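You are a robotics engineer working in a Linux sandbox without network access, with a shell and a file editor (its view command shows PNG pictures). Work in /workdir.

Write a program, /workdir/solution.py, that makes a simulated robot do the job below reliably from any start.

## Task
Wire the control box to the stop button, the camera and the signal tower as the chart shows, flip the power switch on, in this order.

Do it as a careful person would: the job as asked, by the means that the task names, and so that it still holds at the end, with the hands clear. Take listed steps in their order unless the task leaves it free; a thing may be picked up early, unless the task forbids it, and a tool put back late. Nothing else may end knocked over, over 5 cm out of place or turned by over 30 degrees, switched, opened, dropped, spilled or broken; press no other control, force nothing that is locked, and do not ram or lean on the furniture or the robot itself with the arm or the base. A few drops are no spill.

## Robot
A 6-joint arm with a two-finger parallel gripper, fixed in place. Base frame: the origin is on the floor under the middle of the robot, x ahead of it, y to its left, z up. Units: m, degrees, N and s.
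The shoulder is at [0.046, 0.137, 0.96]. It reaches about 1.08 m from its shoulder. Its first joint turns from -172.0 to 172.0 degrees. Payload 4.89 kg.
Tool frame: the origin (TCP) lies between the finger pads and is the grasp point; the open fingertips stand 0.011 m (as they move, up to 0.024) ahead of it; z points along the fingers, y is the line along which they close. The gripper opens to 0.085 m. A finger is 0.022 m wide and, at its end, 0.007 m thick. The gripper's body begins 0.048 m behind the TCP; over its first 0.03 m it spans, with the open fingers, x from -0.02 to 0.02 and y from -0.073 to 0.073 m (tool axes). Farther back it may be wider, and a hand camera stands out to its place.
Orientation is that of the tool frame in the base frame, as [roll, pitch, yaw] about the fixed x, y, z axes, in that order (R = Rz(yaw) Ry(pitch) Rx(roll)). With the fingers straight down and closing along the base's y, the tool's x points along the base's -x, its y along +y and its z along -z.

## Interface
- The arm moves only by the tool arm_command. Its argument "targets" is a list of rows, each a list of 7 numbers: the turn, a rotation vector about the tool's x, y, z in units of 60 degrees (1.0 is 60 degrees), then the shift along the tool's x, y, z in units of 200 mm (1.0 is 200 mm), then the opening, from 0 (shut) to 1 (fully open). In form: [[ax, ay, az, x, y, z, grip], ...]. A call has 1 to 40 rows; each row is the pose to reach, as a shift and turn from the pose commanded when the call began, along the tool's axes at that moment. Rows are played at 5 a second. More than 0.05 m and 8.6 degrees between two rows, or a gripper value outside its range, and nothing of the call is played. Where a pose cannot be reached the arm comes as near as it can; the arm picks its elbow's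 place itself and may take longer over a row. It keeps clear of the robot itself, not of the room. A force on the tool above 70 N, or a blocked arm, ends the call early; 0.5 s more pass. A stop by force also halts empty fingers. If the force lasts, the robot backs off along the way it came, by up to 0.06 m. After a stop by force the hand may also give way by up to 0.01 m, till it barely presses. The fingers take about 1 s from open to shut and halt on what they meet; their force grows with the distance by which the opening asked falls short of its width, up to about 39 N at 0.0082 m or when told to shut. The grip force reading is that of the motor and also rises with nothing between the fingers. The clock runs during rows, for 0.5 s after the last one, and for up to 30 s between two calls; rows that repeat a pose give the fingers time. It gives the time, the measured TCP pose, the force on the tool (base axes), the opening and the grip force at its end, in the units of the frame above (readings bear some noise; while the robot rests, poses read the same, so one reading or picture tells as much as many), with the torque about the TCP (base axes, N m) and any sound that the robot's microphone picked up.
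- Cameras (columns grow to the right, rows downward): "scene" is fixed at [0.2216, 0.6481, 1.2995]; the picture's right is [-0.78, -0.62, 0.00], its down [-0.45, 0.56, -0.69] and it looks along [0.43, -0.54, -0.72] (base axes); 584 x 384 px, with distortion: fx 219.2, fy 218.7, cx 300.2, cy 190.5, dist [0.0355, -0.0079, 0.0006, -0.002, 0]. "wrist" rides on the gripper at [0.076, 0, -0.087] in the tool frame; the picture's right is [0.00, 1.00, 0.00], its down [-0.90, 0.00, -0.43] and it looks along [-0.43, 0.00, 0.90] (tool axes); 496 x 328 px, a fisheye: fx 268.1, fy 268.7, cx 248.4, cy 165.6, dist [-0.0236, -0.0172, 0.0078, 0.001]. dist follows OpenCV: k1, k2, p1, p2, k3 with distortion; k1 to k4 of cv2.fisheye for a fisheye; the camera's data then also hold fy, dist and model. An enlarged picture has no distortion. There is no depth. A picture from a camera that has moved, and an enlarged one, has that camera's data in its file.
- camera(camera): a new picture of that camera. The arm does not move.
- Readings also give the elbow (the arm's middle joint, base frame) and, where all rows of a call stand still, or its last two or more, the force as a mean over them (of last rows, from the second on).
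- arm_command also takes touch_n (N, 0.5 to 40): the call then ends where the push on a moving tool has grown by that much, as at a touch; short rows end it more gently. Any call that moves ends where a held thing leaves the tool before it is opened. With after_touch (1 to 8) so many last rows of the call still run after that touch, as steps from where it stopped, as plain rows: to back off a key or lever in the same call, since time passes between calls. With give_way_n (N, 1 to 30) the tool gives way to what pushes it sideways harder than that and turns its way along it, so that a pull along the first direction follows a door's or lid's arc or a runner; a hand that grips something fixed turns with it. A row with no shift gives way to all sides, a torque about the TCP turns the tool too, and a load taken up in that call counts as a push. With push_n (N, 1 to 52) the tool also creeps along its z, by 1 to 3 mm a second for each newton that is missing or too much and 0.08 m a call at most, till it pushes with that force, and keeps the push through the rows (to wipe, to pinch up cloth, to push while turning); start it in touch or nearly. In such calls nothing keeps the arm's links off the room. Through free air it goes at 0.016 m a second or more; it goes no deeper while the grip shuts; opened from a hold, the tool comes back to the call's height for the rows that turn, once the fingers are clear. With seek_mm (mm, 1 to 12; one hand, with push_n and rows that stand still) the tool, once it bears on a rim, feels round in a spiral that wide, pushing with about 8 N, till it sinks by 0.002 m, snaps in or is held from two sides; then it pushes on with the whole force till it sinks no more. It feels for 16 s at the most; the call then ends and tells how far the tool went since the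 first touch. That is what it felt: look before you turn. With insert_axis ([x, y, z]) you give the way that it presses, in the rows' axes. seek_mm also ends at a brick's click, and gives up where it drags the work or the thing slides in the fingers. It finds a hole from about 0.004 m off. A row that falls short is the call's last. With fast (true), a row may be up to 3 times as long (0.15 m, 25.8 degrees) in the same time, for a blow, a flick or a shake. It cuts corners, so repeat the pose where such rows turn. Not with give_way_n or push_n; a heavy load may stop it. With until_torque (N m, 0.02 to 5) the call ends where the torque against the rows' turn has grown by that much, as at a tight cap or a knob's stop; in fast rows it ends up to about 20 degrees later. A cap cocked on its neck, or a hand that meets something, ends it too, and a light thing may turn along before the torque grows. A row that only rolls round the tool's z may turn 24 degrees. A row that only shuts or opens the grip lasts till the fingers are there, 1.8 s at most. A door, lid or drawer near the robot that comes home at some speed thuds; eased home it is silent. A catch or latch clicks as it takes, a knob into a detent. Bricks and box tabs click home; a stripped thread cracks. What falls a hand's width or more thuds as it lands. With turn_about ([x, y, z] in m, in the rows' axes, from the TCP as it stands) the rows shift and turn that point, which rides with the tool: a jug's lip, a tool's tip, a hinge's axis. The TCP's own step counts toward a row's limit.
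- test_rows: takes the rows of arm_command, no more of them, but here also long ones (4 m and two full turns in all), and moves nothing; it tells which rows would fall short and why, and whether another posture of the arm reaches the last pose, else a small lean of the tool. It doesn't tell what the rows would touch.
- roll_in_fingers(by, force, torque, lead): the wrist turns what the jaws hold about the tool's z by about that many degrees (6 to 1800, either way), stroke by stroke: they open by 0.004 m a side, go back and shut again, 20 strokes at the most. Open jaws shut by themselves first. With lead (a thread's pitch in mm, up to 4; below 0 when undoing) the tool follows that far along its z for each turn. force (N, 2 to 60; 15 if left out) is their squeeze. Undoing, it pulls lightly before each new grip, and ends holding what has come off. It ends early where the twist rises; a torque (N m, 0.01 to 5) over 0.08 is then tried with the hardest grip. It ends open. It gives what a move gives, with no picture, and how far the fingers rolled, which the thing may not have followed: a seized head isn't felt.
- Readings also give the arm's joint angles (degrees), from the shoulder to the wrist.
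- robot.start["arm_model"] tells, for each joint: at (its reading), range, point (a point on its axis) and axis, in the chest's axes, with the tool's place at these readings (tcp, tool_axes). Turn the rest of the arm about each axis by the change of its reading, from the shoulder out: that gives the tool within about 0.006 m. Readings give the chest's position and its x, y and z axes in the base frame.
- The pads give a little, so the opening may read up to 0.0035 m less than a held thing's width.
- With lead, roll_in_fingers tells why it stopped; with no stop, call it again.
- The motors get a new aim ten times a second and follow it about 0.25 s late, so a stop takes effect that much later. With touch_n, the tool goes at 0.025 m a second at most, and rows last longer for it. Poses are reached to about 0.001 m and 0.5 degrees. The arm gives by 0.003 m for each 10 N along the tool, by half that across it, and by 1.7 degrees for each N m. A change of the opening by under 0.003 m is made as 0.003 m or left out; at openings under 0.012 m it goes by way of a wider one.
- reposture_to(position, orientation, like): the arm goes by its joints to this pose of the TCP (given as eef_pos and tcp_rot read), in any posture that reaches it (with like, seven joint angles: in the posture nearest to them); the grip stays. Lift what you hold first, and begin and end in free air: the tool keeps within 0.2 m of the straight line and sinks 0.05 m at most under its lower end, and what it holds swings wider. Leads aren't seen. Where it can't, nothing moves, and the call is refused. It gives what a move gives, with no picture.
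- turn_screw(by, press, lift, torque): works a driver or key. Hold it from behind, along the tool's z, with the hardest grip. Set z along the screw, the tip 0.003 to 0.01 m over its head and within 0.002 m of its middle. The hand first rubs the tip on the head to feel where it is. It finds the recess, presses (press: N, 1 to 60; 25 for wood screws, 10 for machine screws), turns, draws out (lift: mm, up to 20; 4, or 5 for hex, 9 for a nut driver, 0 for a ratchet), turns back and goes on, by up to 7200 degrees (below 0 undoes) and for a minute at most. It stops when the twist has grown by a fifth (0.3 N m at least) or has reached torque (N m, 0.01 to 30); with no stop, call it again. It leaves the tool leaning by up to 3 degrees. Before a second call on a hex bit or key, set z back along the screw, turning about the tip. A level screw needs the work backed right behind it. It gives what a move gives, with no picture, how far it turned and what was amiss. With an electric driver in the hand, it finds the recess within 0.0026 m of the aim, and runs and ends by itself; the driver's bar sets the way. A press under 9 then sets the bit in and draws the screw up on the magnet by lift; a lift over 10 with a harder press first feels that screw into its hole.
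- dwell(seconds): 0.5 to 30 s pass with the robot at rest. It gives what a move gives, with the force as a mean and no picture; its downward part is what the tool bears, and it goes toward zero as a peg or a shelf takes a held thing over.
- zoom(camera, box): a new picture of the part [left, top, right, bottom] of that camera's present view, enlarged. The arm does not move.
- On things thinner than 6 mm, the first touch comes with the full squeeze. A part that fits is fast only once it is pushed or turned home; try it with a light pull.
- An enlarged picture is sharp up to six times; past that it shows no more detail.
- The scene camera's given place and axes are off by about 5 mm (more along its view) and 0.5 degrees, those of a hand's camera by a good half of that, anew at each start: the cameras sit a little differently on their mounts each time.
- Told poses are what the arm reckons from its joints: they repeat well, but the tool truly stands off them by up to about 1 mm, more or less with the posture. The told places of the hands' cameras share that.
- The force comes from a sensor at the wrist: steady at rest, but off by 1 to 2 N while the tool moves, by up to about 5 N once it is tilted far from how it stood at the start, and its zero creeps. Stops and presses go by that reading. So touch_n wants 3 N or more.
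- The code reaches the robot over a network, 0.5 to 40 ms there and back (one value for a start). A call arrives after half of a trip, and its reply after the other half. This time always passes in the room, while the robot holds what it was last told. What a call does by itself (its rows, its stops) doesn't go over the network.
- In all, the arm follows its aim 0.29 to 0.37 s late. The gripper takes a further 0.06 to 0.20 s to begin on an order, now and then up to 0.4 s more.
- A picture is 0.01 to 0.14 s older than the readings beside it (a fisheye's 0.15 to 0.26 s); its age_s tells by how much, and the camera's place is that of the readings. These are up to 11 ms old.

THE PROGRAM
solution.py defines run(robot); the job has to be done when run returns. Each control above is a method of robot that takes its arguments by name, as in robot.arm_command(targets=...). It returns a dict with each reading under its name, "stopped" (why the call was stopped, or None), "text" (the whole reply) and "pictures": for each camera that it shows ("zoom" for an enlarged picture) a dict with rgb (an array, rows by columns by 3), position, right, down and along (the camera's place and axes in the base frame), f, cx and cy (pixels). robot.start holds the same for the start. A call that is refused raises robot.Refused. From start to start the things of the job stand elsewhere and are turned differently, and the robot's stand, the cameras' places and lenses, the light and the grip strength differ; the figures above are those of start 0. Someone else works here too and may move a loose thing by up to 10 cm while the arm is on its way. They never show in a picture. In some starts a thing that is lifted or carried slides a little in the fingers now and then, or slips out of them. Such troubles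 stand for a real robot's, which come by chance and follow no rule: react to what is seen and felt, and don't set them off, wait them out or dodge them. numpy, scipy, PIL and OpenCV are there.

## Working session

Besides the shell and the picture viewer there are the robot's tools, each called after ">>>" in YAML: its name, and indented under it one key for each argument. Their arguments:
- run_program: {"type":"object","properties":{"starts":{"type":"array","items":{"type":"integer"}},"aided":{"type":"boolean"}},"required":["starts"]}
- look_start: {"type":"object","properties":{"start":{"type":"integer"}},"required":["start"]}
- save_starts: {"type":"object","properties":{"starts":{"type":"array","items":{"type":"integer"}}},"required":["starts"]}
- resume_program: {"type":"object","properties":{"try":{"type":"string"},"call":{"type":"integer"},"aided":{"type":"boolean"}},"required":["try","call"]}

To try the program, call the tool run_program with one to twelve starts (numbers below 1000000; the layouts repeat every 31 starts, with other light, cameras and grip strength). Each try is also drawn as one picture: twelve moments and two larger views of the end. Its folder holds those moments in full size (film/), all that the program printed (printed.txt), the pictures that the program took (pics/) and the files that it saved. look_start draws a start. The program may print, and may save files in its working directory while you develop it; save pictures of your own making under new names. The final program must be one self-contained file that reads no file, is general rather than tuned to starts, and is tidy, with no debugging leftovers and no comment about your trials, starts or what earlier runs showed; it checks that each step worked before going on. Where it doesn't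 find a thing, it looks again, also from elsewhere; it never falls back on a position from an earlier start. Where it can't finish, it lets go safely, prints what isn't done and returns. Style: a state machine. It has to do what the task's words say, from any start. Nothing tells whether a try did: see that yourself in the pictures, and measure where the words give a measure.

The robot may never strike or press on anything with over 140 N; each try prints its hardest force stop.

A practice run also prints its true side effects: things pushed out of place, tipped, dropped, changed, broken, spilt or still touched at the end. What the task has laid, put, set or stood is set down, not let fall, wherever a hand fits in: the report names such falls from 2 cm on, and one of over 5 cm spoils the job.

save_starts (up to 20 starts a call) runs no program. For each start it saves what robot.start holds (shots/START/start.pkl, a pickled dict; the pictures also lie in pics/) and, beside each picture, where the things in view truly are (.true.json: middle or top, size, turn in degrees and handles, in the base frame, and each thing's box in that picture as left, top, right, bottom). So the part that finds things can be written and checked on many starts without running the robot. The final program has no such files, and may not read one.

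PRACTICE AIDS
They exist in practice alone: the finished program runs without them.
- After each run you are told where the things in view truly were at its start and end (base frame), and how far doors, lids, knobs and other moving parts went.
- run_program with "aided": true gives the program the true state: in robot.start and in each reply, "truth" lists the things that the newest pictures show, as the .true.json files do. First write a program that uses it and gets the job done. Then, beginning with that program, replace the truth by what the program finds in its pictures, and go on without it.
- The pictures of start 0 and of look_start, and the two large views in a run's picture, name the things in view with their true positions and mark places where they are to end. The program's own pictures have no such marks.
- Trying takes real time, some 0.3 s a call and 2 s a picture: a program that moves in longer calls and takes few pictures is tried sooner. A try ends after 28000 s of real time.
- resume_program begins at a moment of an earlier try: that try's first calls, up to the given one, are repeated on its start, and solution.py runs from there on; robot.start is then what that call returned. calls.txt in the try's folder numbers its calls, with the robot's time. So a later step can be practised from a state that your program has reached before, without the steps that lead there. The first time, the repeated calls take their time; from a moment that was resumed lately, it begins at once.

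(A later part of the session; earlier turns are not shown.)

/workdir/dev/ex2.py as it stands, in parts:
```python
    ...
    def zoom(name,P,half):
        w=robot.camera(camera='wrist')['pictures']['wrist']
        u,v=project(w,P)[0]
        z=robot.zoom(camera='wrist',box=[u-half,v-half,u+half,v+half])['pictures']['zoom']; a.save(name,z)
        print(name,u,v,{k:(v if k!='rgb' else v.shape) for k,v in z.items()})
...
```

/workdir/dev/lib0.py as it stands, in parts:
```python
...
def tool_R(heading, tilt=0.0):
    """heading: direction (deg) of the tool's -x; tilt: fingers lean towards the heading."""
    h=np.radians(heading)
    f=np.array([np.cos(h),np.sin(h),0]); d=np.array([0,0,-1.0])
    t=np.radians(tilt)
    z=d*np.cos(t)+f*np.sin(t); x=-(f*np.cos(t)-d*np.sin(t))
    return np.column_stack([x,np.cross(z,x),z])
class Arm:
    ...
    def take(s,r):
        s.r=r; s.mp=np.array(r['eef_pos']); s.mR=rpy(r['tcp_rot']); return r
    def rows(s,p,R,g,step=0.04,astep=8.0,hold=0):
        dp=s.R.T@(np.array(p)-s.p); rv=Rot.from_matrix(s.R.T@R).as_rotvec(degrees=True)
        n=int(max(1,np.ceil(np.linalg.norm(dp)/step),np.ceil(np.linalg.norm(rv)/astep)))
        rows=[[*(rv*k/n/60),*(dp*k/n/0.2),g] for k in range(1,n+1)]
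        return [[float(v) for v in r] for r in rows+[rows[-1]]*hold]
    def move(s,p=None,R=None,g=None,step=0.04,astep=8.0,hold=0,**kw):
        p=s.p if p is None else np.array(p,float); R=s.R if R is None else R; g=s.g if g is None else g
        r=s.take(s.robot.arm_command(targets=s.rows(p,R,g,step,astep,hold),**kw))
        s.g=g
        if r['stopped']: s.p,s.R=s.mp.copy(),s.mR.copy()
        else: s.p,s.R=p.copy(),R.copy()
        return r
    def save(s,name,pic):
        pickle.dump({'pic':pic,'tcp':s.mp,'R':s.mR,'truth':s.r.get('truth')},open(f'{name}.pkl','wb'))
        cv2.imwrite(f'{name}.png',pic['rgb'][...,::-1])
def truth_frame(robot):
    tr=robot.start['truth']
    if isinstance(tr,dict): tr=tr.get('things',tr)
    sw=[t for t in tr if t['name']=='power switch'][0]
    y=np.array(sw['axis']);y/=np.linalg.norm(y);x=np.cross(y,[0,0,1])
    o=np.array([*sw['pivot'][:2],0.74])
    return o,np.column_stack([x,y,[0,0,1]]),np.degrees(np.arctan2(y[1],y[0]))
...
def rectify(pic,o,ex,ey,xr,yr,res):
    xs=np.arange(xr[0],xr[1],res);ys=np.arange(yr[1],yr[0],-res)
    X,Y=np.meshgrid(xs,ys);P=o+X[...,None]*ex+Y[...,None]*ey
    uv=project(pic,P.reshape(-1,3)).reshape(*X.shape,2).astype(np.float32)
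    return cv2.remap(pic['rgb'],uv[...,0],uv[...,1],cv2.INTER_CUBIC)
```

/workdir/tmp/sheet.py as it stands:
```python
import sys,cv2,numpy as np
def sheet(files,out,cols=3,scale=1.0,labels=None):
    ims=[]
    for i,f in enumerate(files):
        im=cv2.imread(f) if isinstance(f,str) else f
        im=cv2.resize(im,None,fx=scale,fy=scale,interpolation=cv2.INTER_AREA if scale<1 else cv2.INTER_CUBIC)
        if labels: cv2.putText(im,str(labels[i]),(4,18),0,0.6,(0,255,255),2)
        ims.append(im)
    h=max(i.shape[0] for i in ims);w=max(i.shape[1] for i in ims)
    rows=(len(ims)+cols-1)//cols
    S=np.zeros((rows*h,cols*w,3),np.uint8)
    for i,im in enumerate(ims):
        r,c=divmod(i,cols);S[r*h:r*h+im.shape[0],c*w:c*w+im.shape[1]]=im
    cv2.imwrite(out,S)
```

>>> run_program:
  starts: [0]
  aided: true

```text
start 0: the program ran to its end; ended at 217 s after 147 calls; force stops 1, the hardest at 74 N; side effects: none; picture: runs/008_start0/film.png
truly, at the start (base frame, m): red lead middle [0.404, 0.494, 0.744]; red plug middle [0.227, 0.502, 0.747], turned 86.0 degrees; red plug middle [0.579, 0.462, 0.748], turned -108.0 degrees; blue lead middle [0.591, 0.485, 0.743]; blue plug middle [0.388, 0.455, 0.746], turned 98.0 degrees; blue plug middle [0.793, 0.512, 0.746], turned -82.0 degrees; yellow lead middle [0.68, 0.389, 0.743]; yellow plug middle [0.448, 0.375, 0.747], turned 93.0 degrees; yellow plug middle [0.913, 0.397, 0.747], turned -87.0 degrees; power switch middle [0.545, 0.632, 0.816], turned to -10.0 degrees (shut -10.0, open 10.0)
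truly, at the end (base frame, m): red lead middle [0.425, 0.525, 0.743]; red plug middle [0.26, 0.567, 0.748], turned 49.0 degrees; red plug middle [0.593, 0.471, 0.749], turned -123.0 degrees; blue lead middle [0.643, 0.493, 0.749]; blue plug middle [0.505, 0.581, 0.779], turned 0.0 degrees; blue plug middle [0.837, 0.522, 0.746], turned -71.0 degrees; yellow lead middle [0.68, 0.389, 0.743]; yellow plug middle [0.448, 0.375, 0.747], turned 93.0 degrees; yellow plug middle [0.913, 0.397, 0.747], turned -87.0 degrees; power switch middle [0.545, 0.632, 0.816], turned to 10.0 degrees (shut -10.0, open 10.0); wiring chart middle [0.569, 0.838, 0.873], turned -11.0 degrees
truly, parts that move: power switch turns from -10 (shut) to 10 (open) degrees: -10 at the start, -10 to 10 on the way, 10 at the end
```

```bash
cd /workdir/runs/008_start0; cut -c1-200 log.txt | sed 's/p=\[[^]]*\] F/F/; s/  */ /g'; python3 -c "
import sys,cv2;sys.path.insert(0,'/workdir/tmp')
from sheet import sheet
fs=['f0','f1','f2','t0','t1','t2','frontb','afterr','top']
ims=[cv2.imread(f+'.png')[::-1,::-1].copy() for f in fs]+[cv2.imread(f+'.png')[::-1,::-1][100:428].copy() for f in ('frontzr','frontzb')]
sheet(ims,'/workdir/tmp/a.png',3)
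"
```

```text
grip F=[2.59, 6.06, 15.93] w=0.0156 [([0.214, 0.534, 0.75], 79.0, 92)]
front F=[-0.1, 1.0, -1.1] w=0.0156 [([0.282, 0.532, 0.78], -5.0, 90)]
red plug 6 0 0 0 tip [ 7.5 -7.3 -3.8] F=[2.43, -32.33, -1.94] w=0.0148 [([0.288, 0.57, 0.777], -4.0, 96)]
 back [ 5.7 -7.2 -0.2] [0.38, -1.24, -1.61] 
red plug 4 0 0 0 tip [ 4.6 -5.7 -2.5] F=[0.83, -30.88, -1.1] w=0.0148 [([0.285, 0.571, 0.779], -5.0, 101)]
 back [ 4.1 -6.9 0.4] [-0.08, 0.32, -1.18] 
red plug 3 0 0 0 tip [ 3.1 -4.8 -1.6] F=[-1.18, -26.68, 0.26] w=0.0148 [([0.283, 0.571, 0.78], -6.0, 104)]
 back [ 3.4 -6.9 -0.2] [-0.02, 0.62, -0.71] 
red plug 2 0 0 0 tip [ 2.2 -4.2 -1.6] F=[0.66, -23.99, 0.07] w=0.0148 [([0.283, 0.571, 0.78], -7.0, 107)]
 back [ 1.8 -6.9 0.1] [0.09, 0.77, -1.42] 
red plug 0 4 0 0 tip [ 0.3 -3.6 3.3] F=[-0.05, -23.04, 0.28] w=0.0148 [([0.281, 0.571, 0.785], -8.0, 109)]
 back [-0.2 -6.7 4.4] [0.34, 1.09, -0.66] 
red plug 0 3 0 0 tip [ 0.5 -3. 2.5] F=[1.35, -20.83, 0.24] w=0.0148 [([0.281, 0.572, 0.785], -9.0, 111)]
 back [ 0.1 -7.2 3.6] [0.16, 1.06, -0.82] 
red plug 0 -3 0 0 tip [ 0.3 -2.7 -3.3] F=[-0.47, -20.32, 0.75] w=0.0148 [([0.281, 0.572, 0.779], -9.0, 112)]
 back [-0. -7. -2.3] [0.53, 0.64, -1.32] 
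red plug 0 2 0 0 tip [ 0.2 -2.3 1.1] F=[0.07, -19.45, 0.82] w=0.0148 [([0.281, 0.572, 0.784], -9.0, 113)]
 back [-0.2 -6.8 2.3] [0.36, 0.66, -0.74] 
red plug 0 0 15 0 tip [0.3 0.4 0. ] F=[0.08, -11.1, -0.7] w=0.0148 [([0.281, 0.575, 0.777], -15.0, 128)]
 back [ 0.4 -6.9 0.1] [-0.03, 1.26, -1.44] 
red plug 0 0 8 0 tip [ 0.2 -0.5 -0.5] F=[0.95, -15.7, -0.03] w=0.0148 [([0.28, 0.573, 0.78], -12.0, 121)]
 back [-0.1 -7.3 -0.1] [0.09, 1.06, -0.81] 
red plug 0 0 0 12 tip [ 0.2 -2.1 -0.1] F=[0.35, -18.99, 0.31] w=0.0148 [([0.285, 0.573, 0.783], 3.0, 114)]
 back [ 0.1 -6.9 -0. ] [0.04, -0.03, -0.86] 
red plug 0 0 0 0 tip [-0.2 -1.5 -1.2] F=[0.43, -19.5, 0.54] w=0.0148 [([0.28, 0.572, 0.782], -10.0, 116)]
 back [ 0.1 -6.8 0.2] [-0.06, 0.81, -1.25] 
0 [ 0.1 -1.4 0.1] F=[0.49, -1.01, -1.38] w=0.0148 [([0.28, 0.572, 0.783], -10.0, 116)]
3 [ 0.1 -1.4 0.1] F=[0.51, -11.33, 0.21] w=0.0148 [([0.28, 0.572, 0.783], -10.0, 116)]
6 [ 0.1 -1. -0.6] F=[-0.08, -18.83, -0.08] w=0.0148 [([0.28, 0.573, 0.783], -11.0, 117)]
9 [-0.1 -0.4 -1.9] F=[1.24, -23.57, -1.79] w=0.0148 [([0.28, 0.573, 0.782], -12.0, 119)]
12 [-0.1 0.8 -3.3] F=[0.06, -27.5, -4.24] w=0.0148 [([0.28, 0.574, 0.781], -13.0, 122)]
15 [-0.4 3.5 -5.9] F=[-0.39, -30.18, -9.71] w=0.0148 [([0.28, 0.575, 0.779], -15.0, 128)]
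18 [-0.1 7.4 -6.7] F=[0.07, -29.18, -11.3] w=0.0148 [([0.28, 0.577, 0.779], -17.0, 136)]
21 [ 0.1 12.3 -5. ] F=[0.2, -23.51, -9.14] w=0.0148 [([0.28, 0.58, 0.78], -19.0, 146)]
24 [-0.1 13.3 -4.8] F=[0.41, -26.61, -7.01] w=0.0148 [([0.28, 0.581, 0.78], -19.0, 148)]
27 [ 0.1 15.5 -6.3] F=[1.1, -30.73, -8.89] w=0.0148 [([0.28, 0.582, 0.779], -20.0, 154)]
30 [-0.1 16.1 -6.8] F=[1.18, -35.68, -8.95] w=0.0148 [([0.28, 0.582, 0.779], -21.0, 156)]
33 [-0.1 16.2 -6.8] F=[0.62, -45.14, -7.23] w=0.0148 [([0.28, 0.582, 0.779], -21.0, 156)]
F=[0.0, 1.2, -0.9] w=0.0296 [([0.243, 0.574, 0.748], 43.0, 90)]
grip F=[1.14, -0.84, 0.01] w=0.016 [([0.389, 0.453, 0.747], 93.0, 90)]
front F=[0.1, 1.3, -0.9] w=0.016 [([0.505, 0.516, 0.78], 1.0, 90)]
blue plug 6 0 0 0 tip [ 5.8 0.4 -1.1] F=[-1.28, -7.84, 0.09] w=0.016 [([0.511, 0.568, 0.779], 0.0, 89)]
 back [ 5.9 -7.5 0.1] [-0.45, 1.08, -1.2] 
blue plug 4 0 0 0 tip [ 4. 0.6 -0.9] F=[-1.88, -8.27, 0.25] w=0.016 [([0.509, 0.568, 0.779], 0.0, 89)]
 back [ 4.3 -7.5 -0.4] [-0.08, 0.38, -0.75] 
blue plug 3 0 0 0 tip [ 3. 0.6 -1. ] F=[-2.02, -8.37, 0.75] w=0.016 [([0.508, 0.568, 0.779], 0.0, 89)]
 back [ 3.3 -7. -0.6] [0.01, 0.88, -1.06] 
blue plug 2 0 0 0 tip [ 2. 0.6 -1.2] F=[-0.74, -7.03, -1.24] w=0.016 [([0.507, 0.568, 0.779], 0.0, 89)]
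 back [ 1.8 -7.3 -0.6] [0.07, 1.48, -0.86] 
blue plug 0 4 0 0 tip [0.6 0.5 3.7] F=[0.27, -5.73, 0.31] w=0.016 [([0.506, 0.568, 0.784], 0.0, 89)]
 back [-0.1 -7.6 3.4] [0.0, 1.46, -0.99] 
blue plug 0 3 0 0 tip [-0.2 2.8 1. ] F=[0.36, -1.63, -4.99] w=0.016 [([0.505, 0.57, 0.781], 0.0, 89)]
 back [ 0.1 -7. 3. ] [0.47, 0.74, -1.33] 
blue plug 0 -3 0 0 tip [ 0.2 0.6 -3.7] F=[-0.37, -5.11, 0.03] w=0.016 [([0.505, 0.568, 0.776], 0.0, 89)]
 back [-0.1 -7.4 -3.5] [-0.35, 0.59, -1.05] 
blue plug 0 2 0 0 tip [-0.1 2.8 0.7] F=[0.46, -0.9, -2.73] w=0.016 [([0.505, 0.57, 0.781], 0.0, 89)]
 back [-0.1 -7.2 1.7] [0.02, 0.77, -1.21] 
blue plug 0 0 15 0 tip [ 0.2 1.3 -0.2] F=[-1.37, -7.18, -0.08] w=0.016 [([0.505, 0.57, 0.773], 0.0, 103)]
 back [ 0.3 -7.8 -0.2] [-0.29, 1.54, -1.23] 
blue plug 0 0 8 0 tip [0. 2.6 0.5] F=[0.2, -1.93, 0.79] w=0.016 [([0.505, 0.571, 0.777], 0.0, 97)]
 back [ 0.5 -7.6 0.2] [0.06, 1.13, -0.99] 
blue plug 0 0 0 12 tip [-0.3 1.9 -0.2] F=[0.2, -4.05, -0.54] w=0.016 [([0.511, 0.57, 0.779], 12.0, 91)]
 back [ 0.1 -7.2 -0.3] [-0.1, 1.12, -1.22] 
blue plug 0 0 0 0 tip [0.1 3.1 0. ] F=[0.34, -1.58, -0.48] w=0.016 [([0.505, 0.571, 0.779], 0.0, 91)]
 back [ 0.1 -7.5 0. ] [0.5, 0.3, -1.33] 
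0 [ 0.1 -2.3 0.1] F=[0.37, 0.51, -0.7] w=0.016 [([0.505, 0.566, 0.779], 0.0, 91)]
3 [-0.2 1.5 -0.2] F=[0.5, 1.16, -0.77] w=0.016 [([0.505, 0.569, 0.779], 0.0, 91)]
6 [ 0.2 3.3 -0. ] F=[-0.11, -2.45, 0.2] w=0.016 [([0.505, 0.571, 0.779], 0.0, 91)]
9 [ 0.1 4.6 -0. ] F=[-0.62, -5.54, 0.12] w=0.016 [([0.505, 0.572, 0.779], 0.0, 91)]
12 [0.3 7.3 0. ] F=[-1.09, -6.39, -0.12] w=0.016 [([0.505, 0.575, 0.779], 0.0, 91)]
15 [0.1 8.8 0. ] F=[-1.69, -12.36, 0.65] w=0.016 [([0.505, 0.576, 0.78], 0.0, 91)]
18 [ 0.2 12.8 0.2] F=[-0.57, -10.1, 2.02] w=0.016 snap [([0.505, 0.581, 0.78], 0.0, 91)]
F=[0.5, 0.7, -1.0] w=0.0296 [([0.505, 0.581, 0.779], 0.0, 92)]
110 F=[0.84, -0.02, 0.35] w=0.0 [-10.0]
108 F=[0.56, 0.15, 0.36] w=0.0 [-10.0]
106 F=[0.42, 0.12, 2.54] w=0.0 [-9.6]
104 F=[1.9, 1.46, 6.0] w=0.0 [-9.1]
102 F=[2.15, 0.15, 5.08] w=0.0 click [10.0]
100 F=[2.82, -0.5, 7.87] w=0.0 [10.0]
98 F=[2.15, -1.27, 11.62] w=0.0 [10.0]
96 F=[1.35, -2.02, 15.37] w=0.0 [10.0]
```

View /workdir/tmp/a.png

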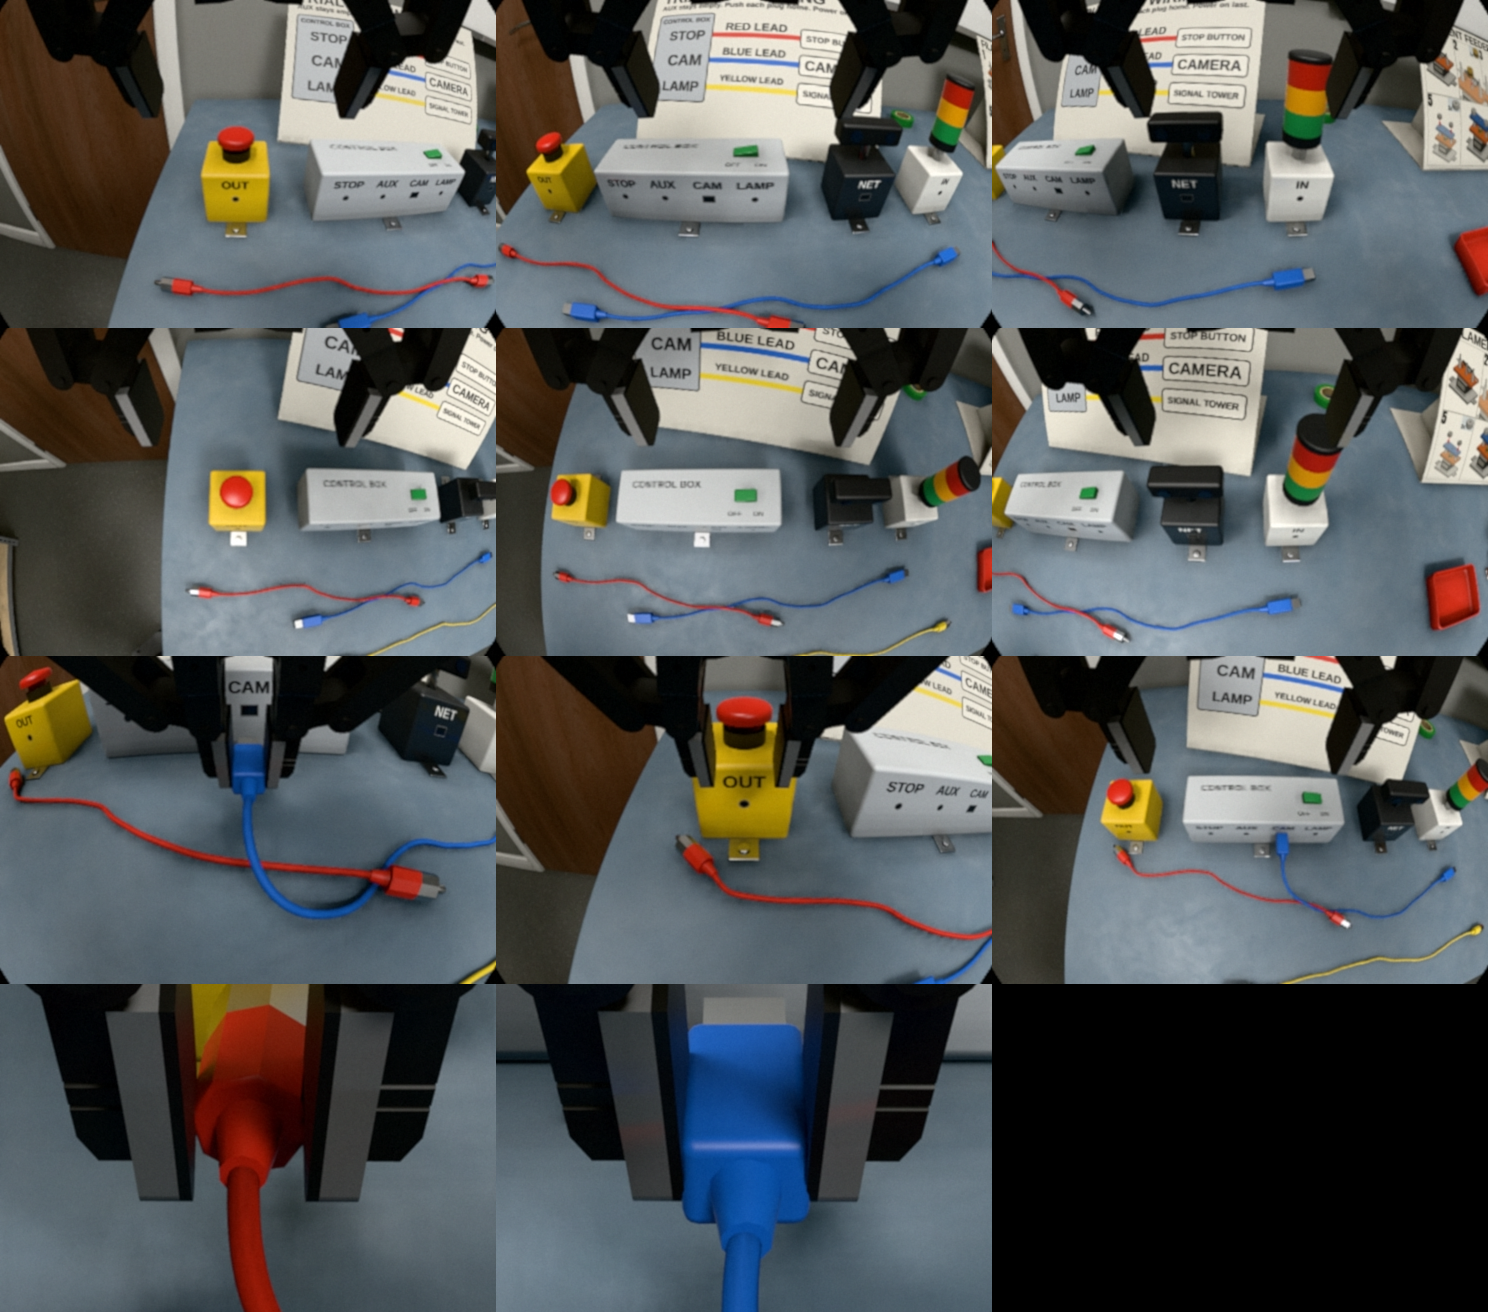

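```bash
cd /workdir/runs/008_start0; sed -n 13,24p calls.txt; ls pics | grep png | head -14 | tr '\n' ' '; python3 - <<'E'
import sys,cv2,pickle,numpy as np,glob
sys.path.insert(0,'/workdir/tmp')
from sheet import sheet
for n in ('t2','gripr'):
    d=pickle.load(open(n+'.pkl','rb'));print(n,d['tcp'],[(t['name'],t['centre'],t.get('yaw')) for t in d['truth'] if 'red' in t['name']])
fs=sorted(glob.glob('pics/*wrist.png'))[7:9]
sheet([cv2.imread(f)[::-1,::-1].copy() for f in fs]+[cv2.imread(f) for f in sorted(glob.glob('film/*'))[1:2]],'/workdir/tmp/a.png',3)
E
```

```text
13 16.9 s camera
14 19.4 s arm_command
15 19.4 s camera
16 22.4 s arm_command
17 24.6 s arm_command
18 26.6 s arm_command
19 26.6 s camera
20 28.0 s arm_command
21 31.8 s arm_command
22 31.8 s camera
23 31.8 s zoom
24 33.7 s arm_command
000_scene.png 000_wrist.png 004_wrist.png 006_wrist.png 009_wrist.png 011_wrist.png 013_wrist.png 016_wrist.png 018_wrist.png 023_wrist.png 027_wrist.png 028_zoom.png 095_wrist.png 098_wrist.png t2 [0.7434 0.5685 1.0036] [('red lead', [0.404, 0.494, 0.744], None), ('red plug', [0.227, 0.502, 0.747], 86.0), ('red plug', [0.579, 0.462, 0.748], -108.0)]
gripr [0.2372 0.5258 0.769 ] [('red lead', [0.39, 0.507, 0.747], None), ('red plug', [0.214, 0.534, 0.75], 79.0), ('red plug', [0.564, 0.465, 0.748], -105.0)]
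```

View /workdir/tmp/a.png

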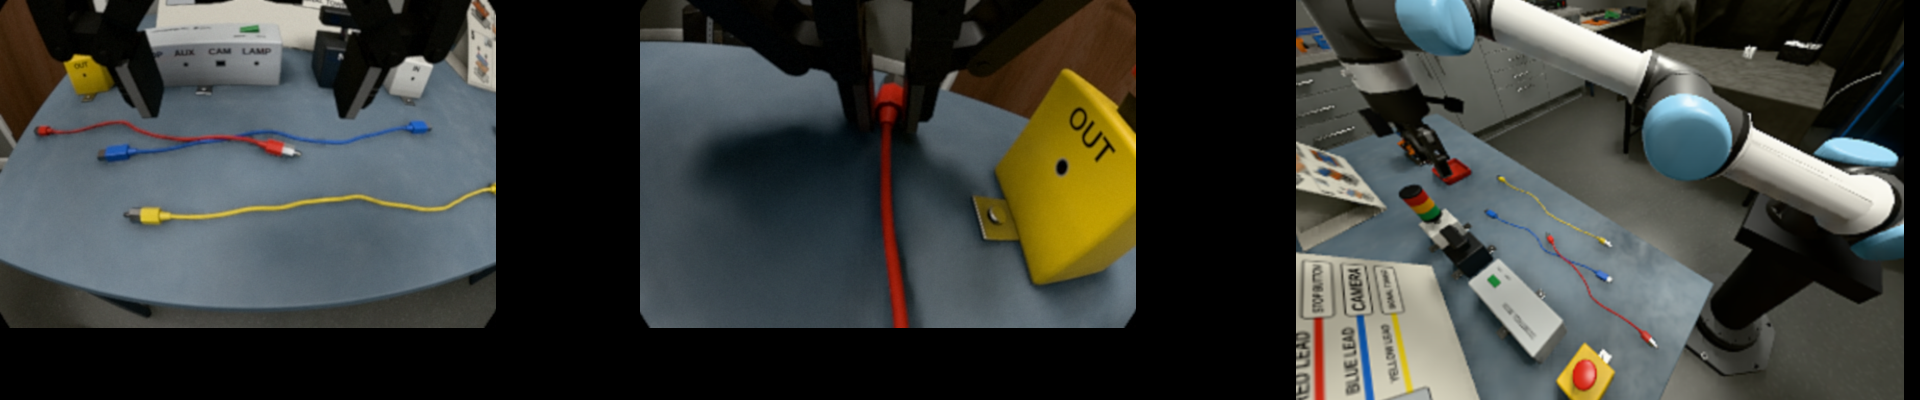

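```bash
cd /workdir; cat > dev/ex5.py <<'E'
LOG=open('log.txt','w')
def log(*a): print(*a,file=LOG,flush=True)
def run(robot):
    log({k:v for k,v in robot.start.items() if k not in('pictures','truth','arm_model')}.keys())
    a=Arm(robot)
    c=np.array([0.227,0.502,0.7474]); yaw=176
    d=np.array([np.cos(np.radians(yaw)),np.sin(np.radians(yaw)),0])
    R=tool_R(yaw,20); G=c-0.003*d; off=np.array([0,0,0.0205])
    log(robot.test_rows(targets=a.rows(G-R@off+[0,0,0.06],R,0.38))['text'])
    r=a.move(G-R@off+[0,0,0.06],R,0.38,hold=1); log(a.p,r['text'],r['stopped'],[t for t in r['truth'] if t['name']=='red plug'][:1])
    r=a.move(G-R@off,step=0.01,hold=1); log(a.p,r['text'],r['stopped'],[t for t in r['truth'] if t['name']=='red plug'][:1])
    try: r=a.move(a.p+[0,0,0.1],step=0.04); r=a.move(np.array([1.2,0.5,0.9]),step=0.04); log(r['text'],r['stopped'])
    except Exception as e: log(repr(e))
    log(robot.test_rows(targets=a.rows(np.array([1.3,0.5,0.9]),R,0.38))['text'])
E
cat dev/lib0.py dev/ex5.py > solution.py
```

```text
(no output)
```

>>> resume_program:
  try: "runs/008_start0"
  call: 14
  aided: true

```text
start 0: the program ran to its end; ended at 29 s after 6 calls; force stops 0; side effects: none; picture: runs/009_start0/film.png
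truly, at the start (base frame, m): red lead middle [0.404, 0.494, 0.744]; red plug middle [0.227, 0.502, 0.747], turned 86.0 degrees; red plug middle [0.579, 0.462, 0.748], turned -108.0 degrees; blue lead middle [0.591, 0.485, 0.743]; blue plug middle [0.388, 0.455, 0.746], turned 98.0 degrees; blue plug middle [0.793, 0.512, 0.746], turned -82.0 degrees; yellow lead middle [0.68, 0.389, 0.743]; yellow plug middle [0.448, 0.375, 0.747], turned 93.0 degrees; yellow plug middle [0.913, 0.397, 0.747], turned -87.0 degrees; power switch middle [0.545, 0.632, 0.816], turned to -10.0 degrees (shut -10.0, open 10.0)
truly, at the end (base frame, m): red lead middle [0.404, 0.494, 0.744]; red plug middle [0.227, 0.502, 0.747], turned 86.0 degrees; red plug middle [0.579, 0.462, 0.748], turned -108.0 degrees; blue lead middle [0.591, 0.485, 0.743]; blue plug middle [0.388, 0.455, 0.746], turned 98.0 degrees; blue plug middle [0.793, 0.512, 0.746], turned -82.0 degrees; yellow lead middle [0.68, 0.389, 0.743]; yellow plug middle [0.448, 0.375, 0.747], turned 93.0 degrees; yellow plug middle [0.913, 0.397, 0.747], turned -87.0 degrees; power switch middle [0.545, 0.632, 0.816], turned to -10.0 degrees (shut -10.0, open 10.0); wiring chart middle [0.569, 0.838, 0.873], turned -11.0 degrees; scrap tray middle [1.08, 0.485, 0.752], turned 0.0 degrees
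truly, parts that move: power switch turns from -10 (shut) to 10 (open) degrees: -10 at the start, -10 to -10 on the way, -10 at the end
```

```bash
cd /workdir; grep -v -e chest -e elbow -e torque -e grip runs/009_start0/log.txt | cut -c1-400; sed -n 16,18p runs/008_start0/calls.txt; python3 - <<'E'
import pickle,json,glob
for f in sorted(glob.glob('/workdir/runs/008_start0/pics/01[68]*.json')): print(f,open(f).read()[:150])
E
```

```text
every row is in reach
[0.23698703 0.50130164 0.8266637 ] clock: 22.4
eef_pos: [0.2365, 0.5012, 0.8273]
tcp_rot: [-179.9, 20.0, -4.0]
wrist_force: [0.5, -0.6, -0.6]
joint angles: [48.5, 23.0, 0.0, 111.6, 122.1, 74.2, -129.2]
joints allow a turn about the tool's z of: [300.0, -40.0]
[0.23698703 0.50130164 0.7666637 ] clock: 24.6
eef_pos: [0.2364, 0.5015, 0.7671]
tcp_rot: [-179.9, 20.0, -4.1]
wrist_force: [0.7, -0.2, -0.3]
joint angles: [48.5, 29.6, 0.0, 113.6, 130.7, 74.1, -129.2]
joints allow a turn about the tool's z of: [300.0, -40.0]
clock: 29.1
eef_pos: [0.7323, 0.5001, 0.8825]
tcp_rot: [-179.9, 20.0, -4.1]
wrist_force: [0.5, -1.2, -1.4]
joint angles: [24.7, 76.0, 0.0, 2.6, 61.0, 80.4, -152.8]
out of reach, approached as far as the arm can: row 13 (row 13: joint 3 at its end (1 is at the shoulder); short by 0.006 m and 0.0 degrees)
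joints allow a turn about the tool's z of: [320.0, -20.0]
would fall short: row 1, 2, 3 (row 1: joint 3 at its end (1 is at the shoulder); short by 0.032 m and 0.0 degrees; no clear posture reaches the last pose from here)
16 22.4 s arm_command
17 24.6 s arm_command
18 26.6 s arm_command
/workdir/runs/008_start0/pics/016_wrist.json {"position": [0.7442, 0.486, 1.085], "right": [-1.0, -0.0012, 0.0008], "down": [-0.0007, 0.8657, 0.5006], "along": [-0.0013, 0.5006, -0.8657], "f": 26
/workdir/runs/008_start0/pics/018_wrist.json {"position": [0.544, 0.2633, 0.964], "right": [-1.0, -0.0009, -0.0065], "down": [-0.0048, 0.7675, 0.6411], "along": [0.0044, 0.6411, -0.7675], "f": 26
```

```bash
cd /workdir
cat > dev/ex6.py <<'E'
LOG=open('log.txt','w')
def log(*a): print(*a,file=LOG,flush=True)
def run(robot):
    a=Arm(robot); o,T,h=truth_frame(robot)
    W=lambda *v:o+T@np.array(v)
    def brief(r): return f"F={r.get('mean force',r['wrist_force'])} w={r['gripper_width']} {r.get('heard','')} {(r['stopped'] or '')[:250]}"
    def plugs(r,nm): return sorted([(t['centre'],t['yaw'],t['tilt']) for t in r['truth'] if t['name']==nm],key=lambda t:np.linalg.norm(t[0]-a.mp))[:1]
    def shot(n): r={**a.r,**robot.camera(camera='wrist')}; a.r=r; a.save(n,r['pictures']['wrist']); return r
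    tr=robot.start['truth']
    a.move(W(0,-0.25,0.25),tool_R(h))
    y=T[:,1]
    for nm,sx,back,hh,s,tipd in (('red plug',-0.265,0.003,0.7474,0.0205,0.0275),('blue plug',-0.04,0.005,0.7465,0.0215,0.0315)):
        t=[t for t in tr if t['name']==nm][0]; c=np.array(t['centre']); yaw=t['yaw']+90
        d=np.array([np.cos(np.radians(yaw)),np.sin(np.radians(yaw)),0]); c[2]=hh
        R=tool_R(yaw,20); G=c-back*d; off=np.array([0,0,s])
        a.move(G-R@off+[0,0,0.06],R,0.38,hold=1)
        r=a.move(G-R@off,step=0.01,hold=1); r=a.move(g=0,hold=2); log('grip',brief(r),plugs(shot('grip'+nm[0]),nm))
        r=a.move(a.p+[0,0,0.035],step=0.01)
        R=tool_R(h,20); S=W(sx+0.0005,-0.037,0.0402); tip=off+R.T@y*tipd
        r=a.move(S-y*0.05-R@tip,R,step=0.015,astep=6,hold=1); r=shot('front'+nm[0]); log('front',brief(r),plugs(r,nm))
        a.save('frontz'+nm[0],robot.zoom(camera='wrist',box=[188,150,308,270])['pictures']['zoom'])
        for dx,dz in (((4,0),(3,0),(2,0),(-2,0),(0,4),(0,3),(0,-3),(0,-2),(0,0)) if nm[0]=='r' else ((1.5,0),(1,0),(-1,0),(-1.5,0),(-2,0))):
            Q=S+T@np.array([dx,0,dz])*1e-3
            a.move(Q-y*0.012-R@tip,R,step=0.01,hold=1); p0=plugs(a.r,nm)[0][0]
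            out=[]
            for k in (3,6,9):
                r=a.move(Q+y*0.001*k-R@tip,step=0.003,hold=3); out.append((np.round(T.T@(a.mp+a.mR@tip-S)*1e3,1).tolist(),r['mean force'][1]))
            log(nm[0],dx,dz,p0,out,plugs(r,nm),r.get('heard',''))
            r=a.move(Q-y*0.006-R@tip,step=0.004,hold=2)
        Q=S+T@np.array([2.5,0,-3])*1e-3
        a.move(Q-y*0.002-R@tip,R,step=0.01,hold=1)
        r=a.take(robot.arm_command(targets=[[0,0,0,0,0,0,0]]*3,push_n=40,seek_mm=5,insert_axis=[float(v) for v in R.T@y]))
        log('seek',np.round(T.T@(a.mp+a.mR@tip-S)*1e3,1),'\n'.join(l for l in r['text'].split('\n') if not l.startswith(('chest','elbow','joint'))),r['stopped'],plugs(r,nm))
        r=a.take(robot.dwell(seconds=1)); log(brief(r))
        a.p,a.R=a.mp.copy(),a.mR.copy()
        r=a.move(a.p-y*0.002,hold=2);log(brief(r),np.round(T.T@(a.mp+a.mR@tip-S)*1e3,1))
        r=a.move(g=0.35,hold=2);log(brief(r),np.round(T.T@(a.mp+a.mR@tip-S)*1e3,1)); r=a.move(a.p-R[:,2]*0.06); r=shot('after'+nm[0]);log(brief(r),plugs(r,nm))
        a.p,a.R=a.mp.copy(),a.mR.copy()
        a.move(W(-0.1,-0.2,0.25),tool_R(h))
E
cat dev/lib0.py dev/ex6.py > solution.py
```

```text
(no output)
```

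>>> run_program:
  starts: [0]
  aided: true

```text
start 0: the program ran to its end; ended at 176 s after 103 calls; force stops 0; side effects: none; picture: runs/010_start0/film.png
truly, at the start (base frame, m): red lead middle [0.404, 0.494, 0.744]; red plug middle [0.227, 0.502, 0.747], turned 86.0 degrees; red plug middle [0.579, 0.462, 0.748], turned -108.0 degrees; blue lead middle [0.591, 0.485, 0.743]; blue plug middle [0.388, 0.455, 0.746], turned 98.0 degrees; blue plug middle [0.793, 0.512, 0.746], turned -82.0 degrees; yellow lead middle [0.68, 0.389, 0.743]; yellow plug middle [0.448, 0.375, 0.747], turned 93.0 degrees; yellow plug middle [0.913, 0.397, 0.747], turned -87.0 degrees; power switch middle [0.545, 0.632, 0.816], turned to -10.0 degrees (shut -10.0, open 10.0)
truly, at the end (base frame, m): red lead middle [0.407, 0.505, 0.755]; red plug middle [0.281, 0.579, 0.78], turned 1.0 degrees; red plug middle [0.576, 0.478, 0.751], turned -121.0 degrees; blue lead middle [0.641, 0.492, 0.749]; blue plug middle [0.505, 0.581, 0.78], turned 0.0 degrees; blue plug middle [0.832, 0.523, 0.746], turned -68.0 degrees; yellow lead middle [0.68, 0.389, 0.743]; yellow plug middle [0.448, 0.375, 0.747], turned 93.0 degrees; yellow plug middle [0.913, 0.397, 0.747], turned -87.0 degrees; power switch middle [0.545, 0.632, 0.816], turned to -10.0 degrees (shut -10.0, open 10.0); wiring chart middle [0.569, 0.838, 0.873], turned -11.0 degrees
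truly, parts that move: power switch turns from -10 (shut) to 10 (open) degrees: -10 at the start, -10 to -10 on the way, -10 at the end
```

```bash
cd /workdir; cat $(ls -d runs/*_start0 | tail -1)/log.txt | cut -c1-330
```

```text
grip F=[0.86, -0.46, 0.07] w=0.0148   [([0.227, 0.502, 0.747], 86.0, 90)]
front F=[-0.6, 0.2, -1.4] w=0.0148   [([0.28, 0.519, 0.78], 0.0, 90)]
r 4 0 [0.283, 0.558, 0.78] [([3.2, 0.6, 0.2], -7.41), ([0.4, 3.3, 0.4], -7.89), ([0.4, 4.6, 0.4], -13.98)] [([0.281, 0.574, 0.78], 1.0, 89)] 
r 3 0 [0.282, 0.558, 0.78] [([0.4, 2.2, 0.4], -3.25), ([0.2, 3.2, 0.4], -8.44), ([0.1, 4.8, 0.2], -12.78)] [([0.281, 0.574, 0.78], 1.0, 90)] 
r 2 0 [0.282, 0.558, 0.78] [([0.3, 2.0, 0.4], -3.63), ([0.1, 3.2, 0.3], -9.06), ([0.1, 4.6, 0.4], -12.35)] [([0.28, 0.574, 0.78], 1.0, 90)] 
r -2 0 [0.277, 0.558, 0.78] [([-1.5, 1.5, 1.0], -4.15), ([-0.0, 3.3, 0.7], -8.41), ([0.1, 4.3, 0.5], -12.63)] [([0.28, 0.574, 0.78], 0.0, 89)] 
r 0 4 [0.279, 0.558, 0.784] [([-1.0, 0.4, 4.6], -7.47), ([-1.1, 0.5, 4.7], -17.21), ([-1.0, 0.5, 4.6], -24.06)] [([0.279, 0.57, 0.785], 0.0, 89)] 
r 0 3 [0.279, 0.558, 0.783] [([-0.7, 1.3, 2.6], -4.32), ([0.1, 3.0, 1.0], -5.86), ([-0.1, 4.6, 0.9], -11.68)] [([0.28, 0.574, 0.781], 0.0, 88)] 
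r 0 -3 [0.279, 0.557, 0.777] [([-1.0, 0.7, -2.4], -6.95), ([-1.0, 0.7, -2.4], -15.4), ([-1.0, 0.7, -2.5], -23.41)] [([0.279, 0.57, 0.777], 1.0, 88)] 
r 0 -2 [0.28, 0.557, 0.779] [([-0.1, 2.3, 0.5], -3.68), ([-0.1, 3.2, 0.4], -7.01), ([0.1, 4.9, 0.7], -12.22)] [([0.28, 0.574, 0.78], 0.0, 89)] 
r 0 0 [0.28, 0.558, 0.78] [([0.1, 1.8, 0.5], -2.64), ([0.0, 3.1, 0.5], -7.06), ([-0.1, 4.6, 0.8], -11.69)] [([0.28, 0.574, 0.78], 0.0, 89)] 
seek [-0.  10.  -1.5] clock: 97.7
eef_pos: [0.2811, 0.5726, 0.8013]
tcp_rot: [178.7, 14.2, -90.1]
wrist_force: [0.0, -1.7, -0.8]
mean force: [-0.45, -11.47, 1.45]
torque: [-0.09, -0.03, 0.03]
gripper_width: 0.0148
grip_force: 39.1
the tool went since the first touch: [-0.0012, 0.0112, 0.0037]
heard: snap
stopped in row 3: it sank and bears again, or is held from two sides; the commanded pose is now the measured one stopped in row 3: it sank and bears again, or is held from two sides; the commanded pose is now the measured one [([0.28, 0.579, 0.781], 1.0, 87)]
F=[-0.03, 0.09, -1.38] w=0.0148  
F=[0.2, 4.32, -1.98] w=0.0148   [-0.  10.  -1.5]
F=[0.02, 0.57, -0.75] w=0.0296   [-0.  10.  -1.5]
F=[0.2, 1.6, -1.3] w=0.0296   [([0.28, 0.579, 0.781], 1.0, 87)]
grip F=[0.64, -0.64, -0.04] w=0.016   [([0.388, 0.455, 0.747], 98.0, 90)]
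front F=[-0.3, 0.9, -0.7] w=0.016   [([0.504, 0.517, 0.78], 1.0, 90)]
b 1.5 0 [0.506, 0.555, 0.779] [([1.0, 2.6, -0.4], -0.38), ([0.7, 3.7, 0.3], -5.42), ([0.4, 7.2, 0.5], -5.27)] [([0.506, 0.574, 0.78], 1.0, 90)] 
b 1 0 [0.506, 0.555, 0.78] [([1.0, 2.6, 0.3], -0.1), ([0.7, 4.2, 0.2], -4.88), ([0.6, 7.2, 0.5], -4.97)] [([0.506, 0.575, 0.78], 1.0, 90)] 
b -1 0 [0.504, 0.555, 0.78] [([-0.4, 2.6, 0.4], -0.97), ([0.2, 3.7, 0.5], -4.68), ([0.1, 7.0, 0.5], -4.16)] [([0.505, 0.574, 0.78], 0.0, 90)] 
b -1.5 0 [0.503, 0.555, 0.78] [([-0.3, 2.3, 0.3], -0.43), ([-0.0, 3.3, 0.5], -4.0), ([-0.1, 5.4, 0.4], -6.8)] [([0.505, 0.573, 0.78], 0.0, 90)] 
b -2 0 [0.503, 0.555, 0.78] [([-1.9, 1.0, 0.5], -3.73), ([-1.9, 0.9, 0.4], -12.66), ([-1.9, 0.9, 0.3], -20.86)] [([0.503, 0.568, 0.78], 0.0, 89)] 
seek [ 0.2 13.9 -1.5] clock: 168.8
eef_pos: [0.5059, 0.5719, 0.8021]
tcp_rot: [179.4, 15.2, -90.2]
wrist_force: [-0.8, -2.4, -1.4]
mean force: [-0.38, -9.23, -0.16]
torque: [-0.07, 0.04, 0.08]
gripper_width: 0.016
grip_force: 38.6
the tool went since the first touch: [-0.0025, 0.0147, 0.0046]
heard: snap
stopped in row 3: it sank and bears again, or is held from two sides; the commanded pose is now the measured one stopped in row 3: it sank and bears again, or is held from two sides; the commanded pose is now the measured one [([0.505, 0.581, 0.781], 0.0, 88)]
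F=[-0.08, -2.68, -1.55] w=0.016  
F=[0.64, 3.03, -2.13] w=0.016   [ 0.3 13.9 -1.4]
F=[0.4, 1.01, -1.33] w=0.03   [ 0.1 12.7 -1.3]
F=[-0.1, 0.5, -0.8] w=0.0296   [([0.505, 0.581, 0.78], 0.0, 89)]
```

```bash
cd /workdir
cd runs/008_start0; python3 - <<'E'
import sys,cv2,pickle,numpy as np
sys.path[:0]=['/workdir/tmp','/workdir/dev']
from lib0 import *
from sheet import sheet
o=np.array([0.545,0.632,0.74])+[0.0015,0,0.002]
def grid(im,xr,yr,res):
    im=im[...,::-1].copy()
    for x in np.arange(np.ceil(xr[0]/0.02)*0.02,xr[1],0.02):
        u=int(round((x-xr[0])/res));cv2.line(im,(u,0),(u,im.shape[0]),(255,0,255) if round(x*1e3)%100==0 else (120,120,120),1)
        if round(x*1e3)%100==0:cv2.putText(im,str(round(x*1e3)),(u+2,12),0,0.45,(0,255,255),1)
    for y in np.arange(np.ceil(yr[0]/0.02)*0.02,yr[1],0.02):
        v=int(round((yr[1]-y)/res));cv2.line(im,(0,v),(12,v),(255,0,255),1);cv2.putText(im,str(round(y*1e3)),(14,v+4),0,0.4,(0,255,255),1)
    return im
L=lambda n:pickle.load(open(n+'.pkl','rb'))['pic']
X,Y,Z=np.eye(3);ims=[]
for n,xr,y in(('f0',(-0.33,-0.09),-0.037),('f2',(0.07,0.31),-0.037),('f0',(-0.33,-0.09),0.0),('f2',(0.07,0.31),0.0)):
    ims.append(grid(rectify(L(n),o+Y*y,X,Z,xr,(-0.01,0.23),0.0005),xr,(-0.01,0.23),0.0005))
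for n,xr,z in(('t0',(-0.33,-0.09),0.07),('t1',(-0.12,0.12),0.07),('t2',(0.07,0.31),0.07),('t2',(0.07,0.31),0.12)):
    ims.append(grid(rectify(L(n),o+Z*z,X,Y,xr,(-0.1,0.1),0.0005),xr,(-0.1,0.1),0.0005))
sheet(ims,'/workdir/tmp/a.png',4)
E
```

```text
(no output)
```

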